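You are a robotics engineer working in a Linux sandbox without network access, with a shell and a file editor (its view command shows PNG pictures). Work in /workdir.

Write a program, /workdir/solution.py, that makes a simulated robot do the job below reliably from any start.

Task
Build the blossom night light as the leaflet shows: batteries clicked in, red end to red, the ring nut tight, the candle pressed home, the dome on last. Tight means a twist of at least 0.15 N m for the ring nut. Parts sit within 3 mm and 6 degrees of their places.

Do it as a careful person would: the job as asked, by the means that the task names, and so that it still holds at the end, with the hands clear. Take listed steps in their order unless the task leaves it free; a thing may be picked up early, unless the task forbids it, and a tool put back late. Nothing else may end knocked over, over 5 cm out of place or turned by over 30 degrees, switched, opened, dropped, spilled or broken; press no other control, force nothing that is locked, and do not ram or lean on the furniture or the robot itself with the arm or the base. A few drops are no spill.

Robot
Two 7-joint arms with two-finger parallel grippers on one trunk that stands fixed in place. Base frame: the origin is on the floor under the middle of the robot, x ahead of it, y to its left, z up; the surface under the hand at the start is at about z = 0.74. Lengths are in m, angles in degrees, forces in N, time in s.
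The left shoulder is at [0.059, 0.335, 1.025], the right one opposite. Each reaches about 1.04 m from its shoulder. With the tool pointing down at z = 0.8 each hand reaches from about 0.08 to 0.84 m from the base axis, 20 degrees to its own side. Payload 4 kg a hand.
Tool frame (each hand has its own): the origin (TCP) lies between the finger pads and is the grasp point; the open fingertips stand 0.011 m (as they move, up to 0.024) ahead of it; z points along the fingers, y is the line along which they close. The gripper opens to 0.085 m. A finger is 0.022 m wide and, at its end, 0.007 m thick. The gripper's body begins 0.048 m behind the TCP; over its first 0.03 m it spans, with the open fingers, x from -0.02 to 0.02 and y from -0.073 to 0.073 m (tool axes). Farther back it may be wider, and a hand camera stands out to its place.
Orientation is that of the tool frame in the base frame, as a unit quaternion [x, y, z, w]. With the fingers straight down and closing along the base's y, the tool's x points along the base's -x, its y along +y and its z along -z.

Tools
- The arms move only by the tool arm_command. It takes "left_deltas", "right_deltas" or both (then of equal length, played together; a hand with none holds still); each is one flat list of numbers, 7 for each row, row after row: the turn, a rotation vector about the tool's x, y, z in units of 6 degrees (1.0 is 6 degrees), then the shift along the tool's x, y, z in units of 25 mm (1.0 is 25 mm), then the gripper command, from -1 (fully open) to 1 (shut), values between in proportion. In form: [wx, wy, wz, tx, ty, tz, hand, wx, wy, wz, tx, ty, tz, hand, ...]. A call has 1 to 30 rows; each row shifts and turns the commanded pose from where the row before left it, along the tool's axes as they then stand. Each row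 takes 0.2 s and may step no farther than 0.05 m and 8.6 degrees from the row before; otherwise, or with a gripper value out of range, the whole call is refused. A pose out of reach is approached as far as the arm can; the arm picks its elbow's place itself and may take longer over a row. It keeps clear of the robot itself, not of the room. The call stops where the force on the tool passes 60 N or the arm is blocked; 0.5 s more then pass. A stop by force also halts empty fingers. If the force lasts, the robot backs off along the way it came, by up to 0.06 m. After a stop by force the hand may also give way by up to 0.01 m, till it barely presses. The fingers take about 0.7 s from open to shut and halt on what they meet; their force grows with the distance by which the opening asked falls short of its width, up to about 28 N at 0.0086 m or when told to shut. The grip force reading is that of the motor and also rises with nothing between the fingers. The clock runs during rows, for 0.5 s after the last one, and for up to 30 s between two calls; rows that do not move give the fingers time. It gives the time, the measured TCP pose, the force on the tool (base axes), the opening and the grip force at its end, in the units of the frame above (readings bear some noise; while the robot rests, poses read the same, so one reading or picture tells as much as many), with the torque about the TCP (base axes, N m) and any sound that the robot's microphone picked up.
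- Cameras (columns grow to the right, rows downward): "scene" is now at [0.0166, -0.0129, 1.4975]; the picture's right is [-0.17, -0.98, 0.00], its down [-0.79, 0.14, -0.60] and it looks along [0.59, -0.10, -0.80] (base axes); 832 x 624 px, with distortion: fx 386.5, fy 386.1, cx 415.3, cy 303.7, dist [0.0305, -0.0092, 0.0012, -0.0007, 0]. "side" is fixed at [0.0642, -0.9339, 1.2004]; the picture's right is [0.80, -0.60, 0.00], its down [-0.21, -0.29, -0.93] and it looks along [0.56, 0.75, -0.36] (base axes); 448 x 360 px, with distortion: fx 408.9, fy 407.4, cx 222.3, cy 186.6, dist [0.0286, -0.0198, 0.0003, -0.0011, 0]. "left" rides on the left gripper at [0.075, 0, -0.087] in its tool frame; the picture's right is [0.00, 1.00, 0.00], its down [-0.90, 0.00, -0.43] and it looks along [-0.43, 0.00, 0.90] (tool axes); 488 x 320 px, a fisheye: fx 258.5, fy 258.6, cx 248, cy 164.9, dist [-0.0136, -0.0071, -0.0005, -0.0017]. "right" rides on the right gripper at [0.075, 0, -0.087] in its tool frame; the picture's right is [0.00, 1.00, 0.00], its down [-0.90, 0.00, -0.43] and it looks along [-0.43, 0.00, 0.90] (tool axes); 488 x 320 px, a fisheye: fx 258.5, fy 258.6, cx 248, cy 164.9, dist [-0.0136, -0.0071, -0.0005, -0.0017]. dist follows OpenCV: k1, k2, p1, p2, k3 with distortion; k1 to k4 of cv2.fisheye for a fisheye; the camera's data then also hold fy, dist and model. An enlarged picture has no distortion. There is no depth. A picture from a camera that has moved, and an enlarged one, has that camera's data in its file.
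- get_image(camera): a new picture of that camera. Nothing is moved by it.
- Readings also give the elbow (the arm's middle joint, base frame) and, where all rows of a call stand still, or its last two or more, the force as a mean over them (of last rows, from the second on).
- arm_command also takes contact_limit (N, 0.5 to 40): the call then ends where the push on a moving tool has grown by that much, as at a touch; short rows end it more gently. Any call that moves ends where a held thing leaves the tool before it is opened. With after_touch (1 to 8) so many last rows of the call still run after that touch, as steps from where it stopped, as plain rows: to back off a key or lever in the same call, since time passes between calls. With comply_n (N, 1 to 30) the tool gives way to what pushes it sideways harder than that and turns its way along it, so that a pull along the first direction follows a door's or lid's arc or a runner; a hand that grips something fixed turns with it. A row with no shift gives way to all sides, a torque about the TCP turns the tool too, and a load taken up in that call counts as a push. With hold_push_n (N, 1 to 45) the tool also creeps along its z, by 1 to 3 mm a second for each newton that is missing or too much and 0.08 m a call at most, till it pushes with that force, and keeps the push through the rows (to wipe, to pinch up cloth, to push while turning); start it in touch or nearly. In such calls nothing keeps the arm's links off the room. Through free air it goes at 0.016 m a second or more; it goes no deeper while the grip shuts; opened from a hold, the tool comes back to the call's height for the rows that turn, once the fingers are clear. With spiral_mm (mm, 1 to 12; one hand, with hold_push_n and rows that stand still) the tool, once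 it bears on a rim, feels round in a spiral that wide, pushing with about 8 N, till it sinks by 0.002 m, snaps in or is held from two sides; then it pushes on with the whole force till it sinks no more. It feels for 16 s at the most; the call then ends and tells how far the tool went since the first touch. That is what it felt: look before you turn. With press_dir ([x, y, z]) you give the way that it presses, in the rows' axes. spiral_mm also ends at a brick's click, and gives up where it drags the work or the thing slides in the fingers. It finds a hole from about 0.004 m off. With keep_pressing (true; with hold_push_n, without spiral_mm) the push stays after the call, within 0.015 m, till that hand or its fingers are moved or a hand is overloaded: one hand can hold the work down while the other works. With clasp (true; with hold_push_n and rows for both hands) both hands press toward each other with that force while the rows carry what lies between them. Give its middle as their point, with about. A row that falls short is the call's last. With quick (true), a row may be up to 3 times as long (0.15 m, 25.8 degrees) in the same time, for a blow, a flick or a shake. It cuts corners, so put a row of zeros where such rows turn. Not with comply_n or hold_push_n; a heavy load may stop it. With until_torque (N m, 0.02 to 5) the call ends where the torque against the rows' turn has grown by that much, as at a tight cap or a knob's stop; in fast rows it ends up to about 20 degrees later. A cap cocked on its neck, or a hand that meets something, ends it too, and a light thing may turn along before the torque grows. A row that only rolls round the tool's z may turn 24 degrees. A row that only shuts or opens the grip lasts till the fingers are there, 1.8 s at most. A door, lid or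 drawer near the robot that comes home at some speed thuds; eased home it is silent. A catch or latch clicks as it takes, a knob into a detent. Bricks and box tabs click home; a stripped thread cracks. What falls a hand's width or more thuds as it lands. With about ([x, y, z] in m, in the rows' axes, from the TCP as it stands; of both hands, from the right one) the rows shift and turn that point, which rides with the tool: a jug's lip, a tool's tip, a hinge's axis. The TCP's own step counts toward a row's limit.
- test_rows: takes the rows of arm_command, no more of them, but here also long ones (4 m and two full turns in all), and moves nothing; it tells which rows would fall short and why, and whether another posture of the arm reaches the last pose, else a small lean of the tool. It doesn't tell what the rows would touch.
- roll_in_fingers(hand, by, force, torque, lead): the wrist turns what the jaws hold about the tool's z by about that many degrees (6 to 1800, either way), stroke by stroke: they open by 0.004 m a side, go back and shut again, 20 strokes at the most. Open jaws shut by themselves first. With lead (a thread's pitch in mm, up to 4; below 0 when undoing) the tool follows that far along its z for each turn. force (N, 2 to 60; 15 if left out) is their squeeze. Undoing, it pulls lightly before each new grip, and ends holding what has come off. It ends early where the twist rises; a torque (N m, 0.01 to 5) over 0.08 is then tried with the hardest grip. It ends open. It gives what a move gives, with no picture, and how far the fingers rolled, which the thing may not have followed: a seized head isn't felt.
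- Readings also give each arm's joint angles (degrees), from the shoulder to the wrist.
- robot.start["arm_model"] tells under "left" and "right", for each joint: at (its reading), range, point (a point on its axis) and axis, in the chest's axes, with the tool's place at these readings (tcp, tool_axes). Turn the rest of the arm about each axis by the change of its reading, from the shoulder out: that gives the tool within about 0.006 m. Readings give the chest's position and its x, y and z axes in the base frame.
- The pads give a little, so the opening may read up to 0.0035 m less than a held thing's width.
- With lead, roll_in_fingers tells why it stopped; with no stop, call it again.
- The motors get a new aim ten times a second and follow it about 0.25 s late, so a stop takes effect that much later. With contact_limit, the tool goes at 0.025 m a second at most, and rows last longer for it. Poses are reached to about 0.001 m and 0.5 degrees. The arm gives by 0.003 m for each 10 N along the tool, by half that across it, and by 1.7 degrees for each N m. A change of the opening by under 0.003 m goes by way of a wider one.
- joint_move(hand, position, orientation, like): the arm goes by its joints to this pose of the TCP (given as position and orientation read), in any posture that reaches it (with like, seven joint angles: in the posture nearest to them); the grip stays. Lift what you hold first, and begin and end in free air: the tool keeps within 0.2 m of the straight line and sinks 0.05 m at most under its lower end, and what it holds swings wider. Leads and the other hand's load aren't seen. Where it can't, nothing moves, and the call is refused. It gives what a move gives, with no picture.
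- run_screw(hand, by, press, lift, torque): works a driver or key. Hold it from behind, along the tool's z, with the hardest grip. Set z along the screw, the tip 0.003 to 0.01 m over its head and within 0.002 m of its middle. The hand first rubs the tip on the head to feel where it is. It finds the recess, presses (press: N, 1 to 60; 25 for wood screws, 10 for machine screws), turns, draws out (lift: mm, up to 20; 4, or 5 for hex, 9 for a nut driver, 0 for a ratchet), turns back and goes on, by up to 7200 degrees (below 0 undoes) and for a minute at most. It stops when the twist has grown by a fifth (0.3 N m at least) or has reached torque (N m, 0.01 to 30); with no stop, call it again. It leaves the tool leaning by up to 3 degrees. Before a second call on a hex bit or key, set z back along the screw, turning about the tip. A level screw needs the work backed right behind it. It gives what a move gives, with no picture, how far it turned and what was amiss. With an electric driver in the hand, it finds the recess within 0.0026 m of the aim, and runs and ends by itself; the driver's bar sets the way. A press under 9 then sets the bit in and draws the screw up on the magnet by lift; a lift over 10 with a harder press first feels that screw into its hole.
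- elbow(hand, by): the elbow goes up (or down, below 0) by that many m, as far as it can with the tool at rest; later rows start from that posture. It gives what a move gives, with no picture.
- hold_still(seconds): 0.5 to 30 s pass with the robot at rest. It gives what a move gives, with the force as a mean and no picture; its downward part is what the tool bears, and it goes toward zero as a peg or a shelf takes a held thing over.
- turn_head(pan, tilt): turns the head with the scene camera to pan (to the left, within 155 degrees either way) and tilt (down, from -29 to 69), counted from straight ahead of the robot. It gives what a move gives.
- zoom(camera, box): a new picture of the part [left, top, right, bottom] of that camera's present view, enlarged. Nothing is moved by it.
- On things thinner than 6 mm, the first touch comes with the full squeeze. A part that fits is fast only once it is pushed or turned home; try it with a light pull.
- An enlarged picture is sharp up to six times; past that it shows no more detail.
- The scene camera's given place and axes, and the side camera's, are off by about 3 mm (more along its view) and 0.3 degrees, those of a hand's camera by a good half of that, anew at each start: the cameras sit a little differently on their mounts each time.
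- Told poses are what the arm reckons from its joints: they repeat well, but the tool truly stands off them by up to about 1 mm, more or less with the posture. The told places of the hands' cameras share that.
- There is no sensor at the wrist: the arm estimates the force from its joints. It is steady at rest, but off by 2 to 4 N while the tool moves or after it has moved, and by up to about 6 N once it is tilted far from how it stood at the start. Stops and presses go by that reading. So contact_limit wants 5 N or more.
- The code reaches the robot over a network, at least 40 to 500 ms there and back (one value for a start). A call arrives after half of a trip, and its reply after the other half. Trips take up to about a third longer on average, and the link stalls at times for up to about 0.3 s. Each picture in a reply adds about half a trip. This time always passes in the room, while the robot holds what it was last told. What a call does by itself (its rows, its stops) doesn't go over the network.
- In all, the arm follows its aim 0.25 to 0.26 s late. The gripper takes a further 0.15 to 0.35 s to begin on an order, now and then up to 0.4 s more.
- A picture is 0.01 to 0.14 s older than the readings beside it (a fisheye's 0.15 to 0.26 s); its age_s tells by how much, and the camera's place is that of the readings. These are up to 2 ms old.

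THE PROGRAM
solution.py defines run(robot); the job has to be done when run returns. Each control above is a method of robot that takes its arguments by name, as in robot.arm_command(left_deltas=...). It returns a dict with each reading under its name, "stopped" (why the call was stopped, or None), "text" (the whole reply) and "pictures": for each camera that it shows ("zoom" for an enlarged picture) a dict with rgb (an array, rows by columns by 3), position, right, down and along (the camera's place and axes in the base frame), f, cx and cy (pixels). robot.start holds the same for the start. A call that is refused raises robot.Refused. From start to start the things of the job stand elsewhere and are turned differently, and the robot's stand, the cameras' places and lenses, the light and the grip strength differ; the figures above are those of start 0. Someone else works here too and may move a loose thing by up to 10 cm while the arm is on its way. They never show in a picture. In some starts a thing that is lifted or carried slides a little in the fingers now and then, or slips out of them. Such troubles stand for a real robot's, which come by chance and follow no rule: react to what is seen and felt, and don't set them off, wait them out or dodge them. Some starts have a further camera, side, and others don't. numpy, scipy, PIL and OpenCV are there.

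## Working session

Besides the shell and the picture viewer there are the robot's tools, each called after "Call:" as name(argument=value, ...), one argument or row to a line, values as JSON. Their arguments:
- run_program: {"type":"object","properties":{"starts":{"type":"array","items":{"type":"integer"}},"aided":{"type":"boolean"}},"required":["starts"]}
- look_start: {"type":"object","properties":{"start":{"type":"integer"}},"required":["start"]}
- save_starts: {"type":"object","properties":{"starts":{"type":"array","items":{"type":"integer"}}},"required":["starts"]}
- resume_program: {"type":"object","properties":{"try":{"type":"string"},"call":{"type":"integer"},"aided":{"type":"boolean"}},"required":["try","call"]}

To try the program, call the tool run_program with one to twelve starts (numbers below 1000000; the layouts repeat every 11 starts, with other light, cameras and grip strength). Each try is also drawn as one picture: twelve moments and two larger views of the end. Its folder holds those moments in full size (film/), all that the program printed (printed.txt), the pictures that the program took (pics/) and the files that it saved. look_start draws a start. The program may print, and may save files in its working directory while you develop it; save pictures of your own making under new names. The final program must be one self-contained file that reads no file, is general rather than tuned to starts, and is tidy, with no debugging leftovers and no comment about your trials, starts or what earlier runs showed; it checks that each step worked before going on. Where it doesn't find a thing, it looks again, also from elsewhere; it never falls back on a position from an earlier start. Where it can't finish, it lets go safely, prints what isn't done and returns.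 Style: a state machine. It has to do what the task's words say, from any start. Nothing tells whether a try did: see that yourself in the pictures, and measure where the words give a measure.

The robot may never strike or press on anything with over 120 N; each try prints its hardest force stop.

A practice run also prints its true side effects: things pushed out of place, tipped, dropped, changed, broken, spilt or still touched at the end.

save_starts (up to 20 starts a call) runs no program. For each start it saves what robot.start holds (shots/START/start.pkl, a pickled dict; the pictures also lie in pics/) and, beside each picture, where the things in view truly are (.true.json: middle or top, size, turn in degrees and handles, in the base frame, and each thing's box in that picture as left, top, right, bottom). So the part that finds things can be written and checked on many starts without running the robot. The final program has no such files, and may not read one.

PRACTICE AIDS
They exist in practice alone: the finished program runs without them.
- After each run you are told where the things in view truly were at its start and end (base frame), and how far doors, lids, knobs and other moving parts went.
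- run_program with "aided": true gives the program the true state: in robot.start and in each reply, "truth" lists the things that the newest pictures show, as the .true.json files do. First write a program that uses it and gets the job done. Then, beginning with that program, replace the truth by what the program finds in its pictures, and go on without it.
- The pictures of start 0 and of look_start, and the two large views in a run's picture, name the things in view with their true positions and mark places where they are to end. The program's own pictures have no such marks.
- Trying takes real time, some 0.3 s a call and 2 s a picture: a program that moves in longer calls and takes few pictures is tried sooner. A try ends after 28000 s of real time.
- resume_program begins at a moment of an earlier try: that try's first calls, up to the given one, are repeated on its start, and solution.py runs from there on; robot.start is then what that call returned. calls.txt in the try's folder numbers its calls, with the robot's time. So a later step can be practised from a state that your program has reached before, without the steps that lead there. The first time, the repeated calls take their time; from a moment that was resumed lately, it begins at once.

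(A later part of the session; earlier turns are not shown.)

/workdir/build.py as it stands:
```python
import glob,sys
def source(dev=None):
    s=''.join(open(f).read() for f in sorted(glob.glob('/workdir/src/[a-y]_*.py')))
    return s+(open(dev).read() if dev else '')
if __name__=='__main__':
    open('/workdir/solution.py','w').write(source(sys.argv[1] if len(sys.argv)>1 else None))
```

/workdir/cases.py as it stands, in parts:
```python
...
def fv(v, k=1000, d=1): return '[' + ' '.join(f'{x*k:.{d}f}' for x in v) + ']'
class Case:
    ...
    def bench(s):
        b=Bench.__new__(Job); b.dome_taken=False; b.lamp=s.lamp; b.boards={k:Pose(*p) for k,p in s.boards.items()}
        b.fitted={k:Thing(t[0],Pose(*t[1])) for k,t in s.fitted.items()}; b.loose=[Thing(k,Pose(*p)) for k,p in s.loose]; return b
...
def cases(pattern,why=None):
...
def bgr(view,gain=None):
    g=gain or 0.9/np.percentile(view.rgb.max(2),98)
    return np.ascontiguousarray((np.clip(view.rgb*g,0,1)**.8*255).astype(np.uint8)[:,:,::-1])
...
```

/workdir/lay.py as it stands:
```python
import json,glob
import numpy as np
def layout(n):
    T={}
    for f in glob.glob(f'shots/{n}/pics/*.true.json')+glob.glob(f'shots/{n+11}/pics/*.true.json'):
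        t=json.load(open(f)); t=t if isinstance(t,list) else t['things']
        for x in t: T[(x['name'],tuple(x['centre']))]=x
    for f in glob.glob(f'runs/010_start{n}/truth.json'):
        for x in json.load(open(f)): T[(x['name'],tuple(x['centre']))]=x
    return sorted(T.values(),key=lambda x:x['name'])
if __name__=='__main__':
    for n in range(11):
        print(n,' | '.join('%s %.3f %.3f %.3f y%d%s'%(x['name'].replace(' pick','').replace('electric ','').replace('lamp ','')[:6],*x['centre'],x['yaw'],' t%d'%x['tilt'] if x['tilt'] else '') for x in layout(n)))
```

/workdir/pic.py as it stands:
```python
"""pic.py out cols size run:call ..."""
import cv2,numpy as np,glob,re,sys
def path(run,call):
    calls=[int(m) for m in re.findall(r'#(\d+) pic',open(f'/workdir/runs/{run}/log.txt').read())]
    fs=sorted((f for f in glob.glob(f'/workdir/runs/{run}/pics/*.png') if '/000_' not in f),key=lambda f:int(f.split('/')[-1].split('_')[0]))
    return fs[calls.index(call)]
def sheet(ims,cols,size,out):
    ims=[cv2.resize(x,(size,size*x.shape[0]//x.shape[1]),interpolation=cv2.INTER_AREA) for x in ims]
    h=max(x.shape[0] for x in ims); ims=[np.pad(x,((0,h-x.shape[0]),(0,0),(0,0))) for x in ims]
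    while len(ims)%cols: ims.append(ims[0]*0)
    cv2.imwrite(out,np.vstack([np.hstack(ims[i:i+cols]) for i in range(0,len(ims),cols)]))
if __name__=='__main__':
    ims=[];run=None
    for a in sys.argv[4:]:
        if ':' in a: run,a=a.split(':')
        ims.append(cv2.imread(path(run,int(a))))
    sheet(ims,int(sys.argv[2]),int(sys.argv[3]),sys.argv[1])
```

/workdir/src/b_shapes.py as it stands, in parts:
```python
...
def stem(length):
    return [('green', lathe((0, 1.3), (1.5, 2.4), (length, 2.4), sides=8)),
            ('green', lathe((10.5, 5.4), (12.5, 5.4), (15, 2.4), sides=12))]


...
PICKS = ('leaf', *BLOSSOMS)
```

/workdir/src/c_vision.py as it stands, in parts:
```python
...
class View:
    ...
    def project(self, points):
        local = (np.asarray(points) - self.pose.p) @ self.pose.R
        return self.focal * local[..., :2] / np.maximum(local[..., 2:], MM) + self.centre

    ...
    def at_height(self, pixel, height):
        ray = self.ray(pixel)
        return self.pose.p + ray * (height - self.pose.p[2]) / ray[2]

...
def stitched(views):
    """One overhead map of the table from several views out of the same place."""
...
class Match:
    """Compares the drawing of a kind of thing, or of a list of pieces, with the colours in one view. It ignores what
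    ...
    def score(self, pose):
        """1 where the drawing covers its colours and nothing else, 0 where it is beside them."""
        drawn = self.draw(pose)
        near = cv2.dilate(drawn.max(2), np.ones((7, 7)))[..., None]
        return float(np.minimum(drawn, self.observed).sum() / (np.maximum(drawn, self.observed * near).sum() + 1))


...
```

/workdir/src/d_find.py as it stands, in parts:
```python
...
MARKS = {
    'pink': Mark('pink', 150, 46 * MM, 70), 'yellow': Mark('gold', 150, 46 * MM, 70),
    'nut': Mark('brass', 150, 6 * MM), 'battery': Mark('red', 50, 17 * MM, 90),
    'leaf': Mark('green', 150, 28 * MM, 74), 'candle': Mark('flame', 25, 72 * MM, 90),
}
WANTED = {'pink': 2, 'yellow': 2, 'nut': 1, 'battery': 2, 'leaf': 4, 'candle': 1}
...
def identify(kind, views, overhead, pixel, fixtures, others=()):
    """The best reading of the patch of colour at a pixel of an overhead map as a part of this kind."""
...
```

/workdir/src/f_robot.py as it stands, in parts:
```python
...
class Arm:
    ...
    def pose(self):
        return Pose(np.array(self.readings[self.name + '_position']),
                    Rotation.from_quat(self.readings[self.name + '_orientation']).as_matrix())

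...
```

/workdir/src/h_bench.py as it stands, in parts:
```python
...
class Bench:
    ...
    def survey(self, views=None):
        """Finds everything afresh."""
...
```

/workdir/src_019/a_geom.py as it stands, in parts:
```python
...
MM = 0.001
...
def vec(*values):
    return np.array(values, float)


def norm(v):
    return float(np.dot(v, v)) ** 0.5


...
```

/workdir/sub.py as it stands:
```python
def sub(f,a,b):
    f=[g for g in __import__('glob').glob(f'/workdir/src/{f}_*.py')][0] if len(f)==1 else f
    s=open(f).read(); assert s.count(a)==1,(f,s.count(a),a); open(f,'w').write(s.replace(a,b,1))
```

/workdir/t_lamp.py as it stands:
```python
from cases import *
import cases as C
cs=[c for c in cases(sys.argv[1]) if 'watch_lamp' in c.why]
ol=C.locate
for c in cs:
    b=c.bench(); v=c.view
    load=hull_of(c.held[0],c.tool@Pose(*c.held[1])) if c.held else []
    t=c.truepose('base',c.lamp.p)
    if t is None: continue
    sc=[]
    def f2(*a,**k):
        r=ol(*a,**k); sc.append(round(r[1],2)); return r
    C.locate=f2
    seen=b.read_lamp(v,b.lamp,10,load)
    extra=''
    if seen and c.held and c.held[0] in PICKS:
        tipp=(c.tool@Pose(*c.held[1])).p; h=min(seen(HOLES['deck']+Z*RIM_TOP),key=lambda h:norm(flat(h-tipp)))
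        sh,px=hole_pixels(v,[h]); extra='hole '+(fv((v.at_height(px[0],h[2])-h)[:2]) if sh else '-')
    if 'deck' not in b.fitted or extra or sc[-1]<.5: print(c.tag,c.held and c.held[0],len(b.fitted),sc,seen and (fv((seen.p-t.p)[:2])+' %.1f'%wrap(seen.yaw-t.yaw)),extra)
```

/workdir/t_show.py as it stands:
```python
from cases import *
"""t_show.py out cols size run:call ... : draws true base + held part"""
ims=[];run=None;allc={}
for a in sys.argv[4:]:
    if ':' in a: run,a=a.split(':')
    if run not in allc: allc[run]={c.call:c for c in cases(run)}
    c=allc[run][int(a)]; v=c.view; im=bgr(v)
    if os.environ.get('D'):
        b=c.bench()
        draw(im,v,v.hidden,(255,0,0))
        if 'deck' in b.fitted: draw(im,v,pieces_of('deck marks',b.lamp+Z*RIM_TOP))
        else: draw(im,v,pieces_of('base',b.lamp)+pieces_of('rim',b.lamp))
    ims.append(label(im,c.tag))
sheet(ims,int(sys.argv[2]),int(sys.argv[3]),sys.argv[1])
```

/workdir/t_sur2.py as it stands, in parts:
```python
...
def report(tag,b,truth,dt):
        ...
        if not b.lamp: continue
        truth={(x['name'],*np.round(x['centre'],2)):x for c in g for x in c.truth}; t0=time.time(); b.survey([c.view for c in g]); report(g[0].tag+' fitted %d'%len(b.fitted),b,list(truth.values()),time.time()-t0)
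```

View /workdir/v/a.png

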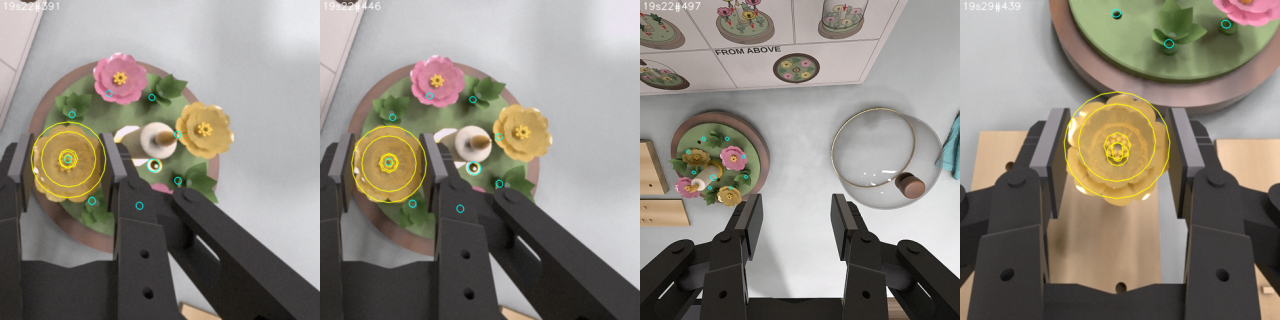

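```bash
cd /workdir && sed -i "s/+pieces_of('rim',b.lamp)//" t_show.py && cat > /tmp/t.py <<'EOF'
import sys; sys.path.insert(0,'/workdir')
from cases import *
import cases as C
cs=[c for c in cases('019_start23') if 'overview' in c.why or '_ovw' in c.why]
print([c.call for c in cs])
g=cs[6:12]; b=g[0].bench()
oi=C.identify
def f(kind,views,ov,pixel,*a):
    t=oi(kind,views,ov,pixel,*a); print(kind,fv(ov.at_height(pixel,.75)),fv(t.middle),round(t.pose.tilt),round(t.score,2)); return t
C.identify=f
b.survey([c.view for c in g])
ov=stitched([c.view for c in g])
im=bgr(ov); x,y=ov.project(vec(.56,.19,.75)).astype(int)
cv2.imwrite('v/a.png',cv2.resize(im[y-170:y+130,x-170:x+170],None,fx=2.5,fy=2.5))
EOF
OMP_NUM_THREADS=1 python3 /tmp/t.py
```

```text
[5, 6, 7, 8, 9, 10, 26, 27, 28, 29, 30, 31]
pink [871.7 232.6 750.0] [828.1 220.6 786.0] 0 0.91
pink [656.3 102.4 750.0] [617.0 95.7 794.0] 0 0.88
pink [855.8 -179.2 750.0] [845.9 -177.6 758.4] 70 0.25
pink [815.1 -145.7 750.0] [806.2 -144.0 758.4] 70 0.27
pink [1014.6 -142.8 750.0] [1003.3 -140.6 758.4] 70 0.19
pink [997.5 -105.5 750.0] [985.2 -102.9 758.4] 70 0.18
pink [856.2 31.4 750.0] [845.8 29.5 758.4] 70 0.16
pink [855.8 -179.2 750.0] [845.9 -177.6 758.4] 70 0.25
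pink [815.1 -145.7 750.0] [806.2 -144.0 758.4] 70 0.27
pink [1014.6 -142.8 750.0] [1003.3 -140.6 758.4] 70 0.19
pink [997.5 -105.5 750.0] [985.2 -102.9 758.4] 70 0.18
pink [856.2 31.4 750.0] [845.8 29.5 758.4] 70 0.16
candle [461.4 380.1 750.0] [420.5 344.9 820.0] 0 0.07
candle [658.9 414.3 750.0] [593.9 380.9 820.0] 0 0.18
candle [518.6 169.9 750.0] [509.3 158.0 756.5] 90 0.33
candle [1025.2 -117.3 750.0] [996.5 -114.1 750.5] 90 0.59
candle [987.2 -130.7 750.0] [920.6 -120.5 820.0] 0 0.58
candle [568.6 309.9 750.0] [518.9 281.8 820.0] 0 0.8
candle [461.4 380.1 750.0] [420.5 344.9 820.0] 0 0.07
candle [658.9 414.3 750.0] [593.9 380.9 820.0] 0 0.18
candle [518.6 169.9 750.0] [509.3 158.0 756.5] 90 0.33
candle [1025.2 -117.3 750.0] [996.5 -114.1 750.5] 90 0.59
candle [987.2 -130.7 750.0] [920.6 -120.5 820.0] 0 0.58
yellow [660.9 415.8 750.0] [628.7 394.8 786.0] 0 0.88
nut [660.9 415.8 750.0] [665.2 418.4 746.0] 0 0.74
yellow [462.2 381.0 750.0] [439.9 361.7 786.0] 0 0.86
nut [462.2 381.0 750.0] [464.7 383.1 746.0] 0 0.71
yellow [521.3 171.0 750.0] [516.5 168.3 758.4] 70 0.59
nut [521.3 171.0 750.0] [519.9 170.5 752.0] 0 0.58
yellow [987.0 -130.6 750.0] [975.0 -128.0 758.4] 70 0.16
nut [987.0 -130.6 750.0] [992.2 -131.2 746.0] 0 0.11
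yellow [1025.1 -117.2 750.0] [1017.5 -116.2 758.4] 70 0.15
nut [1025.1 -117.2 750.0] [1030.6 -117.7 746.0] 0 0.11
yellow [987.0 -130.6 750.0] [975.0 -128.0 758.4] 70 0.16
nut [987.0 -130.6 750.0] [992.2 -131.2 746.0] 0 0.11
yellow [1025.1 -117.2 750.0] [1017.5 -116.2 758.4] 70 0.15
nut [1025.1 -117.2 750.0] [1030.6 -117.7 746.0] 0 0.11
battery [382.1 296.0 750.0] [383.0 295.9 747.2] 90 0.85
battery [416.4 52.0 750.0] [417.4 53.0 747.2] 90 0.71
leaf [745.2 -141.8 750.0] [723.9 -137.4 768.0] 0 0.86
leaf [796.6 287.8 750.0] [774.7 280.2 768.0] 0 0.82
leaf [741.0 42.7 750.0] [720.6 40.9 768.0] 0 0.8
leaf [722.2 233.7 750.0] [696.2 225.4 768.0] 0 0.54
```

View /workdir/v/a.png

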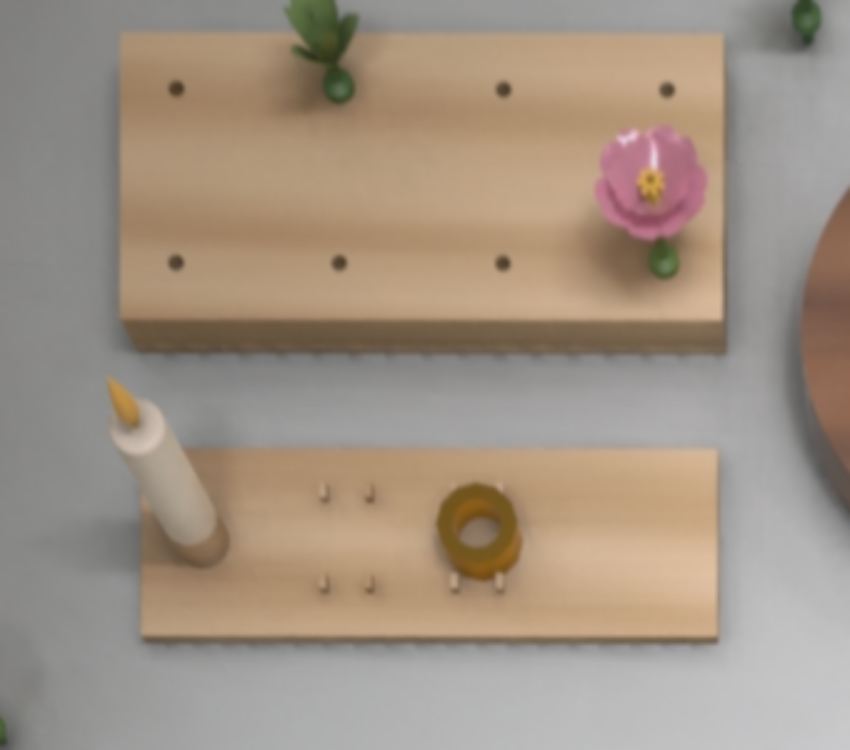

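```bash
cd /workdir && cat src/c_vision.py src/b_shapes.py
```

```text
# ------------------------------------------------------------------------------------------------------ vision

# Hue and saturation ranges, in a picture balanced so that the table is grey.
COLOURS = {
    'pink': (-34, -2, 0.22, 0.75), 'red': (-4, 9, 0.52, 2), 'walnut': (9, 25, 0.24, 0.92), 'pine': (25, 35, 0.26, 0.57),
    'gold': (34, 52, 0.47, 2), 'lime': (56, 125, 0.14, 2), 'green': (70, 125, 0.22, 2), 'cream': (18, 52, 0.1, 0.34),
    'flame': (28, 44, 0.57, 2), 'paper': (-40, 45, 0.045, 0.16), 'wood': (-15, 26, 0.11, 0.92),
}
GOLDEN = {'gold', 'brass', 'flame'}


def ramp(value, width):
    return np.clip(value / width + 0.5, 0, 1)


def blur(image, sigma):
    return cv2.GaussianBlur(image, (0, 0), sigma)


class View:
    """A colour-balanced picture without distortion. Its pose has x to the right, y down and z along the view."""

    def __init__(self, rgb, pose, focal, centre):
        self.rgb, self.pose, self.focal, self.centre = rgb, pose, focal, np.asarray(centre, float)
        self.size = rgb.shape[1::-1]
        self.masks = {}
        self.hidden = []

    @property
    def matrix(self):
        return vec([self.focal, 0, self.centre[0]], [0, self.focal, self.centre[1]], [0, 0, 1]) @ self.pose.R.T

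    def project(self, points):
        local = (np.asarray(points) - self.pose.p) @ self.pose.R
        return self.focal * local[..., :2] / np.maximum(local[..., 2:], MM) + self.centre

    def ray(self, pixel):
        return unit(self.pose.R @ vec(*(np.asarray(pixel) - self.centre), self.focal))

    def at_height(self, pixel, height):
        ray = self.ray(pixel)
        return self.pose.p + ray * (height - self.pose.p[2]) / ray[2]

    def shows(self, points, margin=0):
        pixels = self.project(points)
        return np.all((pixels > margin) & (pixels < np.array(self.size) - margin), axis=-1)

    def redrawn(self, rotation, focal, centre, size):
        """The same picture as another camera at the same place would take it; black where nothing is seen."""
        other = View(np.zeros((size[1], size[0], 3), np.float32), Pose(self.pose.p, rotation), focal, centre)
        source = blur(self.rgb, 0.5 * self.focal / focal) if self.focal > 1.3 * focal else self.rgb
        other.hidden = self.hidden
        other.rgb = cv2.warpPerspective(source, other.matrix @ np.linalg.inv(self.matrix), tuple(size))
        return other

    def patch(self, point, radius, pixels):
        """A square view aimed at a point."""
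        sight = point - self.pose.p
        return self.redrawn(swing(self.pose.axis, sight) @ self.pose.R, pixels / 2 * norm(sight) / radius,
                            [(pixels - 1) / 2] * 2, (pixels, pixels))

    def overhead(self, middle, half, step):
        """The level plane through a point as a map with x up and y to the left."""
        size = (int(2 * half[1] / step), int(2 * half[0] / step))
        offset = (middle - self.pose.p) / step
        centre = (np.array(size) - 1) / 2 + vec(offset[1], offset[0])
        return self.redrawn(np.column_stack([-Y, -X, -Z]), -offset[2], centre, size)

    def mask(self, colour):
        """How well each pixel fits a colour, from 0 to 1."""
        if not self.masks:
            hue, saturation, value = cv2.split(cv2.cvtColor(blur(self.rgb, 0.7), cv2.COLOR_RGB2HSV))
            seen = cv2.erode((self.rgb.max(2) > 0).astype(np.float32), np.ones((5, 5)))
            self.masks = {'hue': (hue + 90) % 360 - 90, 'saturation': saturation * value / (value + 0.004),
                          'value': value, 'seen': seen}
        if colour not in self.masks:
            self.masks[colour] = self.classify(colour).astype(np.float32) * self.masks['seen']
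        return self.masks[colour]

    def classify(self, colour):
        hue, saturation, value = (self.masks[name] for name in ('hue', 'saturation', 'value'))
        if colour == 'grey':
            return ramp(0.09 - saturation, 0.04) * (1 - self.mask('dark'))
        if colour == 'slate':
            return ramp(0.085 - saturation, 0.04)
        if colour == 'dark':
            return ramp(0.5 - self.shade(40 * MM), 0.15) * ramp(0.35 - saturation, 0.15)
        if colour == 'pit':
            return ramp(0.68 - self.shade(9 * MM), 0.25)
        if colour == 'brass':
            glare = ramp(value - max(0.93, 1.4 * np.median(value)), 0.06) * ((saturation < 0.12) | (abs(hue - 45) < 20))
            return np.maximum(self.mask('gold'), glare)
        low, high, pale, vivid = COLOURS[colour]
        softness = min(0.07, pale)
        if colour == 'green':
            # A pick's green is deeper or bluer than the deck's, which turns yellower where shade deepens it.
            pale = np.maximum(0.48 - 0.02 * (hue - 80), pale)
        in_hue = ramp(np.minimum(hue - low, high - hue), 3)
        return in_hue * ramp(np.minimum(saturation - pale, vivid - saturation), softness)

    def shade(self, width):
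        """Each pixel's brightness as a share of that around it, for dark spots up to a width."""
        size = int(width * self.focal * max(-self.pose.axis[2], 0.6) / max(self.pose.p[2] - TABLE - 0.03, 0.08)) | 1
        value = self.masks['value']
        return value / (cv2.morphologyEx(blur(value, 1), cv2.MORPH_CLOSE, np.ones((size, size))) + 1e-3)

    def blobs(self, colour, least, most, skip=None):
        """Pixel centres of the patches of a colour whose area on the table is in a range (mm²), largest first."""
        mask = (self.mask(colour) > 0.5) & ~self.outline(self.hidden)
        mask = cv2.morphologyEx((mask if skip is None else mask & ~skip).astype(np.uint8), cv2.MORPH_CLOSE,
                                np.ones((3, 3)))
        _, _, stats, centres = cv2.connectedComponentsWithStats(mask)
        areas = stats[1:, cv2.CC_STAT_AREA] * ((self.pose.p[2] - TABLE) / self.focal / MM) ** 2
        return [centres[i + 1] for i in np.argsort(-areas) if least <= areas[i] <= most]

    def outline(self, pieces, grow=0):
        """The pixels covered by convex pieces, each given as points in the room."""
        canvas = np.zeros(self.size[::-1], np.uint8)
        for points in pieces:
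            cv2.fillConvexPoly(canvas, cv2.convexHull(self.project(points).round().astype(np.int32)), 1)
        return cv2.dilate(canvas, np.ones((2 * grow + 1,) * 2)) > 0


def pieces_of(kind, pose):
    return [pose(points) for _, points in SHAPES[kind]]


def hull_of(kind, pose, like=None):
    """The pieces of a thing, or only those that may be taken for some colour, made a little larger."""
    return [np.vstack([pose(points) + d * 2 * MM for d in (X, -X, Y, -Y)])
            for colour, points in SHAPES[kind] if like in (None, colour) or {like, colour} <= GOLDEN]


def stitched(views):
    """One overhead map of the table from several views out of the same place."""
    maps = [view.overhead(vec(0.63, -0.05, TABLE), (0.45, 0.68), MM) for view in views]
    for other in maps[1:]:
        seen = cv2.erode((other.rgb.max(2) > 0).astype(np.uint8), np.ones((5, 5))) > 0
        maps[0].rgb[seen] = other.rgb[seen]
    return maps[0]


def filled(mask, gap):
    """A soft mask with its narrow gaps and its holes closed."""
    disc = cv2.getStructuringElement(cv2.MORPH_ELLIPSE, (gap, gap))
    solid = ndimage.binary_fill_holes(cv2.morphologyEx((mask > 0.5).astype(np.uint8), cv2.MORPH_CLOSE, disc))
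    return np.maximum(mask, cv2.erode(solid.astype(np.float32), np.ones((3, 3))))


class Match:
    """Compares the drawing of a kind of thing, or of a list of pieces, with the colours in one view. It ignores what
    hidden pieces cover and, where other things are behind it, their colours."""

    def __init__(self, kind, view, pose, margin=12 * MM, pixels=96, hidden=(), behind=()):
        self.pieces = SHAPES[kind] if isinstance(kind, str) else kind
        self.colours = sorted({colour for colour, _ in self.pieces})
        self.points = np.vstack([points for _, points in self.pieces])
        self.ends = np.cumsum([0] + [len(points) for _, points in self.pieces])
        self.middles = np.array([points.mean(0) for _, points in self.pieces])
        middle = (self.points.min(0) + self.points.max(0)) / 2
        radius = np.linalg.norm(self.points - middle, axis=1).max() + margin
        self.view = view.patch(pose(middle), radius, 2 * pixels)
        self.step = radius / pixels * 2
        self.kind, self.pixels = kind, pixels
        masks = [self.view.mask(colour) for colour in self.colours]
        if kind not in ('nut', 'dome'):
            open_work = ('green', 'pit', 'wood') if kind == 'lamp' else ('green', 'pit')
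            masks = [mask if colour in open_work else filled(mask, 7) for colour, mask in zip(self.colours, masks)]
        seen = self.view.mask('seen') * ~self.view.outline([*hidden, *view.hidden], 2)
        alike = [[piece for thing in behind for piece in hull_of(thing.kind, thing.pose, colour)] for colour in self.colours]
        self.seen = self.shrink(np.dstack([seen * ~self.view.outline(pieces, 2) for pieces in alike]))
        self.observed = self.shrink(np.dstack(masks)) * self.seen

    def shrink(self, image):
        small = cv2.resize(image.astype(np.float32), (self.pixels,) * 2, interpolation=cv2.INTER_AREA)
        return small.reshape(self.pixels, self.pixels, -1)

    def draw(self, pose):
        corners = (self.view.project(pose(self.points)) * 16).round().clip(-1e6, 1e6).astype(np.int32)
        canvas = np.zeros((2 * self.pixels, 2 * self.pixels, len(self.colours)), np.uint8)
        for i in np.argsort(-np.linalg.norm(pose(self.middles) - self.view.pose.p, axis=1)):
            paint = [255 * (colour == self.pieces[i][0]) for colour in self.colours]
            cv2.fillConvexPoly(canvas, cv2.convexHull(corners[self.ends[i]:self.ends[i + 1]]), paint, cv2.LINE_8, 4)
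        return self.shrink(canvas) / 255 * self.seen

    def misfit(self, pose, sigma):
        return blur(self.draw(pose) - self.observed, sigma).ravel()

    def doubt(self, pose, sigma):
        """The misfit that is to be expected from an outline that is off by a third of a millimetre."""
        edges = np.gradient(blur(self.draw(pose), sigma), axis=(0, 1))
        return norm(np.ravel(edges)) * 0.25 * MM / self.step

    def score(self, pose):
        """1 where the drawing covers its colours and nothing else, 0 where it is beside them."""
        drawn = self.draw(pose)
        near = cv2.dilate(drawn.max(2), np.ones((7, 7)))[..., None]
        return float(np.minimum(drawn, self.observed).sum() / (np.maximum(drawn, self.observed * near).sum() + 1))


def shifts(*directions):
    """Freedoms of a fit: shifts, each as long as it is uncertain."""
    return [(np.asarray(d, float), np.zeros(3)) for d in directions]


def turns(*axes):
    """Freedoms of a fit: turns about axes, each as long (degrees) as it is uncertain."""
    return [(np.zeros(3), np.radians(a)) for a in axes]


def fit(matches, pose, freedoms, pivot=None, sigmas=(4, 4, 2, 2, 1, 1, 1)):
    """Moves a pose within its freedoms until its drawing lies on the pictures. Returns the pose and its score."""
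    moves, spins = (np.array(part) for part in zip(*freedoms))
    pivot = pose.p if pivot is None else pivot
    lever = np.linalg.norm(pose(matches[0].points) - pivot, axis=1).max()
    probes = matches[0].step / (np.linalg.norm(moves, axis=1) + lever * np.linalg.norm(spins, axis=1))

    def moved(amounts):
        return pose.turned(cv2.Rodrigues(amounts @ spins)[0], pivot) + amounts @ moves

    def misfit(amounts, sigma):
        return np.concatenate([match.misfit(moved(amounts), sigma) for match in matches] + [doubt * amounts])

    amounts = np.zeros(len(freedoms))
    for sigma in sigmas:
        doubt = max(match.doubt(moved(amounts), sigma) for match in matches) + 0.1
        error = misfit(amounts, sigma)
        slopes = np.array([(misfit(amounts + probe, sigma) - misfit(amounts - probe, sigma)) / (2 * probe.sum())
                           for probe in np.diag(probes * max(0.6, sigma / 2))])
        step = -np.linalg.solve(slopes @ slopes.T, slopes @ error)
        amounts = min((amounts + k * step for k in (0, 0.5, 1, 1.7)), key=lambda a: norm(misfit(a, sigma)))
    return moved(amounts), float(np.mean([match.score(moved(amounts)) for match in matches]))


def sliding(reach=20 * MM, yaw=0):
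    """Freedoms of a thing that stays on its support."""
    return shifts(X * reach, Y * reach) + (turns(Z * yaw) if yaw else [])


# ------------------------------------------------------------------------------------------------------ shapes
# Each thing is drawn as coloured convex pieces in its own frame: the origin under its foot and z along its axis.
# A battery's z runs from its middle to its red end. The base's y points at its red plates.

RIM_TOP = 30 * MM
POST_TOP = 64 * MM
DECK_TOP = 10 * MM
RACK_TOP = 18 * MM
REST_TOP = 6 * MM
PICK_DEPTH = 10 * MM
SOCKET_FLOOR = 8 * MM
DOME_RIM = 80 * MM
KEY = vec(0, -30, 0) * MM
SWITCH = vec(0, -88, 0) * MM
HOLDERS = [vec(x, 0, 21) * MM for x in (-36, 36)]
LEAF_HOLES = [toward(a) * 54 * MM + Z * DECK_TOP for a in (0, 90, 180, 270)]
BLOSSOM_HOLES = [toward(a) * 50.5 * MM + Z * DECK_TOP for a in (45, 135, 225, 315)]
DECK_HOLES = LEAF_HOLES + BLOSSOM_HOLES
DECK_PATTERN = ['leaf'] * 4 + ['pink', 'yellow', 'pink', 'yellow']
RACK_HOLES = [vec(x, y, 0) * MM + Z * RACK_TOP for x in (-96, -32, 32, 96) for y in (-34, 34)]
HOLES = {'deck': np.array(DECK_HOLES), 'rack': np.array(RACK_HOLES)}


def lathe(*profile, at=(0, 0), sides=20):
    """Points of a round body from (height, radius) pairs in mm."""
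    ring = [toward(a) for a in np.arange(sides) * 360 / sides]
    return np.array([d * r + vec(*at, h) for h, r in profile for d in ring]) * MM


def block(xs, ys, zs):
    return np.array(list(itertools.product(xs, ys, zs)), float) * MM


def tube(colour, inner, outer, low, high, sides=12):
    angles = np.arange(sides + 1) * 360 / sides
    return [(colour, np.array([toward(a) * r + Z * h for a in pair for r in (inner, outer) for h in (low, high)]) * MM)
            for pair in zip(angles, angles[1:])]


def blade(angle, *profile):
    """Points of one leaf from (height, radius, half width) triples in mm."""
    return np.array([turn(Z, angle) @ vec(r, s * w, h) for h, r, w in profile for s in (-1, 1)]) * MM


def pits(holes):
    return [('pit', lathe((0, 2.9), sides=12) + hole) for hole in holes]


def stem(length):
    return [('green', lathe((0, 1.3), (1.5, 2.4), (length, 2.4), sides=8)),
            ('green', lathe((10.5, 5.4), (12.5, 5.4), (15, 2.4), sides=12))]


def blossom(colour):
    return stem(33) + [('green', lathe((32, 2.4), (38.5, 5.5), sides=8)),
                       (colour, lathe((40, 6), (43, 14), (45.3, 17.7), (48, 20.3))),
                       (colour, lathe((44, 10), (50.5, 14.5)))]


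OUTER_LEAF = (23.2, 1.1, 1.1), (28, 4.5, 4.5), (32.5, 8, 6.7), (33.7, 11, 0), (36.3, 12, 5), (40.7, 16.5, 0)
INNER_LEAF = (23, 1, 1.5), (29.3, 2.6, 4.7), (34.4, 4.3, 6.1), (35.8, 9.4, 0), (39.6, 7.6, 4.3), (44, 10.4, 0)
DECK_MARKS = pits(DECK_HOLES) + [('gold', lathe((10, 5.5), at=(0, -30), sides=12))]
KNOB = [('walnut', lathe((131, 8), (139, 13), (150, 13), (155, 10)))]
SHAPES = {
    'pink': blossom('pink'),
    'yellow': blossom('gold'),
    'leaf': stem(25) + [('green', blade(a, *OUTER_LEAF)) for a in (0, 120, 240)]
    + [('green', blade(a, *INNER_LEAF)) for a in (60, 180, 300)],
    'battery': [('dark', lathe((-25.3, 7.2), (8.7, 7.2), sides=12)), ('red', lathe((8.7, 7.2), (23.6, 7.2), sides=12))],
    'nut': tube('brass', 9.7, 16, 0, 11),
    'candle': [('cream', lathe((12, 10.5), (62, 10.5))), ('flame', lathe((63, 1.5), (69, 3.4), (76, 2.8), (85, 0.3)))],
    'deck': [('lime', lathe((0, 75), (10, 75), sides=48))],
    'deck marks': DECK_MARKS,
    'rack marks': pits(RACK_HOLES),
    'base': [('wood', lathe((0, 90), (30, 90), sides=48))],
    'base marks': [('red', block((x - 10, x + 10), (25.7, 28.1), (16, 26.3))) for x in (-36, 36)]
    + [('slate', block((x - 10, x + 10), (-26, 25), (14,))) for x in (-36, 36)],
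    'lamp': [('wood', lathe((0, 90), (30, 90), sides=48)), ('lime', lathe((30, 75), (40, 75), sides=48))],
    'lamp marks': [(colour, points + Z * RIM_TOP) for colour, points in DECK_MARKS],
    'post': [('gold', lathe((14, 10), (64, 10))), ('gold', lathe((14, 4), (43, 4), at=(0, -30)))],
    'knob': KNOB,
    'dome': KNOB + tube('gold', 78, 81, 0, 4, sides=24),
    'rack': [('pine', block((-118, 118), (-56, 56), (0, 18)))],
    'rest': [('pine', block((-115, 115), (-37.5, 37.5), (0, 6)))],
    'leaflet': [('paper', vec([0, 210, 5], [0, -210, 5], [185, -210, 265], [185, 210, 265]) * MM)],
}
BLOSSOMS = ('pink', 'yellow')
PICKS = ('leaf', *BLOSSOMS)
```

```bash
cd /workdir && cat > /tmp/e.py <<'EOF'
import sys; sys.path.insert(0,'/workdir')
from sub import sub
sub('d','''def find_loose(view, fixtures, table, known=()):''','''def lacks_stem(thing, view):
    """Whether a reading is that of a fallen pick whose stem does not show where it would have to."""
    return thing.kind in PICKS and thing.lying and Match(stem(25), view, thing.pose).score(thing.pose) < 0.1


def find_loose(view, fixtures, table, known=()):''')
sub('d','''                thing = max((identify(kind, [view], view, pixel, fixtures) for kind in kinds), key=lambda t: t.score)
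''','''                readings = [identify(kind, [view], view, pixel, fixtures) for kind in kinds]
                thing = max(readings, key=lambda t: t.score - 0.25 * lacks_stem(t, view))
''')
EOF
python3 /tmp/e.py; cat > /tmp/t2.py <<'EOF'
import sys; sys.path.insert(0,'/workdir')
import t_sur2 as T, cases as C
from cases import *
def ls(thing,view):
    if not(thing.kind in PICKS and thing.lying): return False
    s=Match(stem(25), view, thing.pose).score(thing.pose)
    if thing.score>.42 and thing.kind=='yellow': print('   stem',thing.kind,fv(thing.middle),round(thing.pose.tilt),round(thing.score,2),round(s,2))
    return s<.1
C.lacks_stem=ls
cs=[c for c in cases(sys.argv[1]) if 'overview' in c.why or '_ovw' in c.why]
for i in range(0,len(cs)-5,6):
    g=cs[i:i+6]; b=g[0].bench()
    if not b.lamp: continue
    truth={(x['name'],*np.round(x['centre'],2)):x for c in g for x in c.truth}; t0=time.time(); b.survey([c.view for c in g]); T.report(g[0].tag+' fitted %d'%len(b.fitted),b,list(truth.values()),time.time()-t0)
EOF
export OMP_NUM_THREADS=1; (python3 /tmp/t2.py '018_start*' > /tmp/a.txt 2>&1 & python3 /tmp/t2.py '019_start[23][03489]' > /tmp/b.txt 2>&1; wait); cat /tmp/a.txt /tmp/b.txt | sed "s/\['rack', 'rest', 'leaflet'\]//" | cut -c1-200 | grep -i 'stem\|BAD\|MISS\|GHOST'
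```

```text
   stem yellow [717.3 110.3 758.4] 70 0.59 0.0
   stem yellow [714.2 33.9 758.4] 70 0.75 0.79
   stem yellow [714.2 36.5 758.4] 70 0.74 0.8
18s11#289 fitted 8 3s 5  base e1 y-0.6 MISSING leaf pick[431 672 1000]
   stem yellow [714.3 36.7 758.4] 70 0.73 0.74
18s11#302 fitted 8 3s 5  base e1 y-0.4 MISSING leaf pick[433 671 1002]
   stem yellow [714.4 36.6 758.4] 70 0.73 0.73
   stem yellow [714.2 36.7 758.4] 70 0.73 0.71
18s11#335 fitted 8 6s 5  base e2 y-0.6 MISSING leaf pick[441 -679 1002]
   stem yellow [714.4 36.5 758.4] 70 0.74 0.77
18s11#346 fitted 8 5s 5  base e1 y-0.7 MISSING leaf pick[443 -679 1000]
   stem yellow [714.3 36.5 758.4] 70 0.74 0.75
   stem yellow [550.9 50.9 758.4] 70 0.86 0.42
   stem yellow [400.5 69.4 758.4] 70 0.67 0.0
   stem yellow [550.9 45.6 758.4] 70 0.86 0.42
   stem yellow [401.0 64.2 758.4] 70 0.67 0.0
   stem yellow [550.8 44.9 758.4] 70 0.86 0.4
18s13#222 fitted 4 6s 9  base e1 y-0.5 MISSING electric candle[429 -669 1008]
18s13#405 fitted 13 3s 0  base e2 y-3.2 MISSING dome[431 -670 951]
   stem yellow [526.8 -735.2 744.5] 180 0.46 0.0
18s13#416 fitted 13 4s 0  base e2 y-3.2 MISSING dome[431 -670 952]
18s13#449 fitted 13 3s 0  base e2 y-3.2 MISSING dome[432 -671 951]
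   stem yellow [375.9 -182.0 758.4] 70 0.65 0.0
   stem yellow [623.6 275.2 758.4] 70 0.83 0.74
   stem yellow [420.2 181.0 758.4] 70 0.65 0.0
   stem yellow [621.7 276.2 758.4] 70 0.84 0.76
   stem yellow [418.0 182.6 758.4] 70 0.65 0.0
18s16#86 fitted 1 7s 12  deck e1 y0.2 | base e11 y-2.7 MISSING battery[423 665 1008] battery[586 -98 765]
   stem yellow [621.6 276.1 758.4] 70 0.84 0.73
   stem yellow [417.8 182.6 758.4] 70 0.65 0.0
18s16#113 fitted 1 6s 12  deck e1 y0.4 | base e13 y-3.9 MISSING battery[425 664 1011] battery[580 -76 766]
   stem yellow [621.6 276.1 758.4] 70 0.84 0.76
   stem yellow [417.8 182.7 758.4] 70 0.65 0.0
18s16#126 fitted 1 6s 13  deck e1 y0.3 | base e13 y-3.5 MISSING battery[580 -76 766]
   stem yellow [621.7 276.1 758.4] 70 0.84 0.73
   stem yellow [417.5 182.3 758.4] 70 0.65 0.0
18s16#160 fitted 2 5s 12  deck e0 y0.0 | base e13 y-3.9 MISSING battery[591 -3 775] battery[579 -73 766]
   stem yellow [621.5 276.3 758.4] 70 0.82 0.59
   stem yellow [417.6 182.7 758.4] 70 0.66 0.0
18s16#184 fitted 2 4s 11  base e13 y-4.0 MISSING deck[429 -670 1007] battery[598 -2 775] battery[589 -72 766]
   stem yellow [621.3 276.8 758.4] 70 0.82 0.51
   stem yellow [416.9 183.8 758.4] 70 0.65 0.0
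18s16#211 fitted 2 5s 11  base e13 y-3.8 MISSING deck[430 -671 1006] battery[602 -2 775] battery[586 -71 766]
   stem yellow [621.4 276.8 758.4] 70 0.82 0.51
   stem yellow [416.9 183.8 758.4] 70 0.66 0.0
18s16#224 fitted 2 5s 12  deck e0 y-0.3 | base e13 y-3.8 MISSING battery[602 -2 775] battery[586 -71 766]
   stem yellow [621.3 276.9 758.4] 70 0.82 0.52
   stem yellow [418.0 182.6 758.4] 70 0.65 0.0
18s16#244 fitted 2 8s 11  base e13 y-3.7 MISSING deck[429 -670 1004] battery[602 -2 775] battery[586 -71 766]
   stem yellow [468.3 292.2 758.4] 70 0.64 0.0
18s17#418 fitted 13 4s 0  base e3 y1.2 MISSING dome[428 -669 945]
18s17#432 fitted 13 3s 0  base e3 y1.2 MISSING dome[427 -670 944]
   stem yellow [397.0 -287.7 758.4] 70 0.65 0.0
   stem yellow [398.6 -288.5 758.4] 70 0.66 0.0
18s18#69 fitted 0 6s 13  deck e1 y-0.1 | base e2 y-0.1 MISSING battery[424 666 1011]
   stem yellow [398.1 -288.7 758.4] 70 0.66 0.0
18s18#103 fitted 0 5s 13  deck e1 y-0.1 | base e2 y-0.1 MISSING battery[423 666 1011] battery[423 665 1011]
   stem yellow [398.1 -288.8 758.4] 70 0.66 0.0
   stem yellow [698.3 225.5 758.4] 70 0.68 0.64
   stem yellow [699.0 225.4 758.4] 70 0.67 0.64
   stem yellow [698.9 225.4 758.4] 70 0.68 0.66
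   stem yellow [698.5 226.1 758.4] 70 0.68 0.62
18s18#499 fitted 8 3s 5  base e1 y-0.3 MISSING leaf pick[438 678 1001]
   stem yellow [541.8 -76.3 758.4] 70 0.63 0.0
   stem yellow [388.5 86.3 758.4] 70 0.66 0.0
18s21#419 fitted 13 3s 0  base e2 y-2.2 MISSING dome[424 -664 950]
18s21#429 fitted 13 3s 0  base e2 y-2.2 MISSING dome[422 -665 950]
   stem yellow [516.5 168.3 758.4] 70 0.59 0.0
19s23#26 fitted 0 5s 14  deck e3 y-0.2 | nut e6 s0.58 | BAD leaf e15 s0.54 | base e5 y-0.6 
   stem yellow [546.6 45.8 758.4] 70 0.86 0.42
   stem yellow [397.6 65.0 758.4] 70 0.66 0.0
   stem yellow [467.2 284.4 758.4] 70 0.65 0.0
   stem yellow [402.3 -292.3 758.4] 70 0.65 0.0
   stem yellow [397.6 -289.0 758.4] 70 0.64 0.0
   stem yellow [398.3 -289.0 758.4] 70 0.65 0.0
   stem yellow [641.4 207.9 758.4] 70 0.66 0.82
19s29#442 fitted 12 4s 1  base e2 y3.6 MISSING blossom pick[416 658 1002]
19s29#453 fitted 12 4s 1  base e2 y3.6 MISSING blossom pick[416 658 1001]
   stem yellow [471.0 213.4 758.4] 70 0.58 0.8
   stem yellow [327.6 99.5 758.4] 70 0.78 0.78
   stem yellow [726.6 -76.3 758.4] 70 0.67 0.0
19s30#346 fitted 11 3s 2  base e1 y-0.6 MISSING blossom pick[756 -95 766]
   stem yellow [441.5 12.7 744.5] 180 0.67 0.82
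   stem yellow [441.4 12.8 744.5] 180 0.67 0.81
   stem yellow [441.5 12.7 744.5] 180 0.67 0.82
   stem yellow [441.4 12.9 744.5] 180 0.67 0.8
   stem yellow [441.5 12.7 744.5] 180 0.67 0.81
   stem yellow [441.8 12.7 744.5] 180 0.67 0.82
   stem yellow [441.6 12.8 744.5] 180 0.67 0.82
   stem yellow [441.9 12.8 744.5] 180 0.67 0.82
   stem yellow [441.5 12.8 744.5] 180 0.67 0.81
   stem yellow [441.4 12.9 744.5] 180 0.67 0.81
   stem yellow [441.5 12.7 744.5] 180 0.67 0.81
   stem yellow [441.4 12.9 744.5] 180 0.67 0.8
```

```bash
cd /workdir && cat > /tmp/e.py <<'EOF'
import sys; sys.path.insert(0,'/workdir')
from sub import sub
sub('d','''def find_loose(view, fixtures, table, known=()):
    """The loose parts in an overhead map, besides the known things."""''','''def find_loose(view, fixtures, table, known, missing):
    """The loose parts of the missing kinds in an overhead map, besides the known things."""''')
sub('d','''    for kinds in (('pink',), ('candle',), ('yellow', 'nut'), ('battery',), ('leaf',)):
        mark = MARKS[kinds[0]]
        for _ in range(2):
''','''    for alike in (('pink',), ('candle',), ('yellow', 'nut'), ('battery',), ('leaf',)):
        mark, kinds = MARKS[alike[0]], [kind for kind in alike if kind in missing]
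        for _ in range(2 if kinds else 0):
''')
sub('h','''        for thing in find_loose(overhead, self.fixtures, table, known):
            parts = [other for other in self.loose + self.built if other.kind in MARKS]
            if sum(other.kind == thing.kind for other in parts) < WANTED[thing.kind] and all(
                    norm(thing.middle - other.middle) > 15 * MM for other in parts):
                self.loose.append(thing)
''','''        for thing in find_loose(overhead, self.fixtures, table, known, self.missing):
            parts = [other for other in self.loose + self.built if other.kind in MARKS]
            if thing.kind in self.missing and all(norm(thing.middle - other.middle) > 15 * MM for other in parts):
                self.loose.append(thing)
''')
sub('h','''    @property
    def fixtures(self):''','''    @property
    def missing(self):
        kinds = [thing.kind for thing in self.loose + self.built]
        return [kind for kind, count in WANTED.items() if kinds.count(kind) < count]

    @property
    def fixtures(self):''')
EOF
python3 /tmp/e.py; export OMP_NUM_THREADS=1; (python3 t_sur2.py old > /tmp/a.txt 2>&1 & python3 t_lamp.py '019_start2[29]' > /tmp/b.txt 2>&1; wait); cat /tmp/a.txt | cut -c1-200; grep -c . /tmp/b.txt; awk '$3>=9' /tmp/b.txt | cut -c1-120 | head -50
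```

```text
0 [0.89 1.00 0.99] 6s 14 ['rack', 'rest', 'leaflet'] deck e9 y-0.1 | base e10 y0.1 
2 [0.98 1.00 0.93] 5s 14 ['rack', 'rest', 'leaflet'] deck e5 y0.6 | base e5 y0.4 MISSING blossom pick[597 236 766] dome[719 -509 817] leaf pick[814 155 762] leaf pick[736 240 762]
3 [0.95 1.00 0.95] 5s 14 ['rack', 'rest', 'leaflet'] deck e8 y-0.3 | base e9 y0.4 MISSING battery[783 -5 747] battery[625 243 747] blossom pick[436 -215 766] blossom pick[403 129 766] blossom pick[717
4 [0.90 1.00 0.99] 6s 14 ['rack', 'rest', 'leaflet'] deck e8 y-0.2 | base e6 y-0.2 
5 [0.92 1.00 0.97] 6s 14 ['rack', 'rest', 'leaflet'] deck e1 y0.2 | base e0 y-0.1 
7 [0.90 1.00 0.97] 6s 14 ['rack', 'rest', 'leaflet'] deck e6 y-0.0 | base e6 y0.2 
8 [0.93 1.00 0.95] 5s 14 ['rack', 'rest', 'leaflet'] deck e10 y-0.1 | base e10 y0.1 
9 [0.93 1.00 0.99] 5s 14 ['rack', 'rest', 'leaflet'] deck e2 y-0.2 | base e3 y0.5 
10 [0.92 1.00 0.99] 8s 14 ['rack', 'rest', 'leaflet'] deck e5 y-0.1 | base e8 y-0.3 
30
19s22#306 None 9 [0.49] [-0.2 0.5] 0.3 
19s22#317 pink 9 [0.81] [1.5 -0.5] 0.3 hole [-0.2 -0.7]
19s22#335 yellow 10 [0.69] [3.7 -0.7] 0.1 hole [-1.0 -0.1]
19s22#354 pink 11 [0.76] [1.9 0.6] 0.7 hole [-0.6 0.2]
19s22#391 yellow 12 [0.34] [-0.4 0.7] 0.7 hole -
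19s22#421 yellow 12 [0.25] [-0.9 -0.0] 0.7 hole -
19s22#446 yellow 12 [0.44] [-0.3 0.5] 0.7 hole -
19s29#366 pink 9 [0.71] [0.4 -0.3] 2.2 hole [-0.0 0.2]
19s29#384 yellow 10 [0.61] [1.1 0.1] 2.3 hole [-0.5 0.0]
19s29#402 pink 11 [0.83] [0.4 0.0] 2.4 hole [0.4 -0.0]
19s29#482 yellow 12 [0.71] [0.0 0.5] 0.6 hole -
```

```bash
cd /workdir && cat ov.py inj.py > /tmp/ovi.py && python3 build.py /tmp/ovi.py && python3 -c "import solution"
```

```text
(no output)
```

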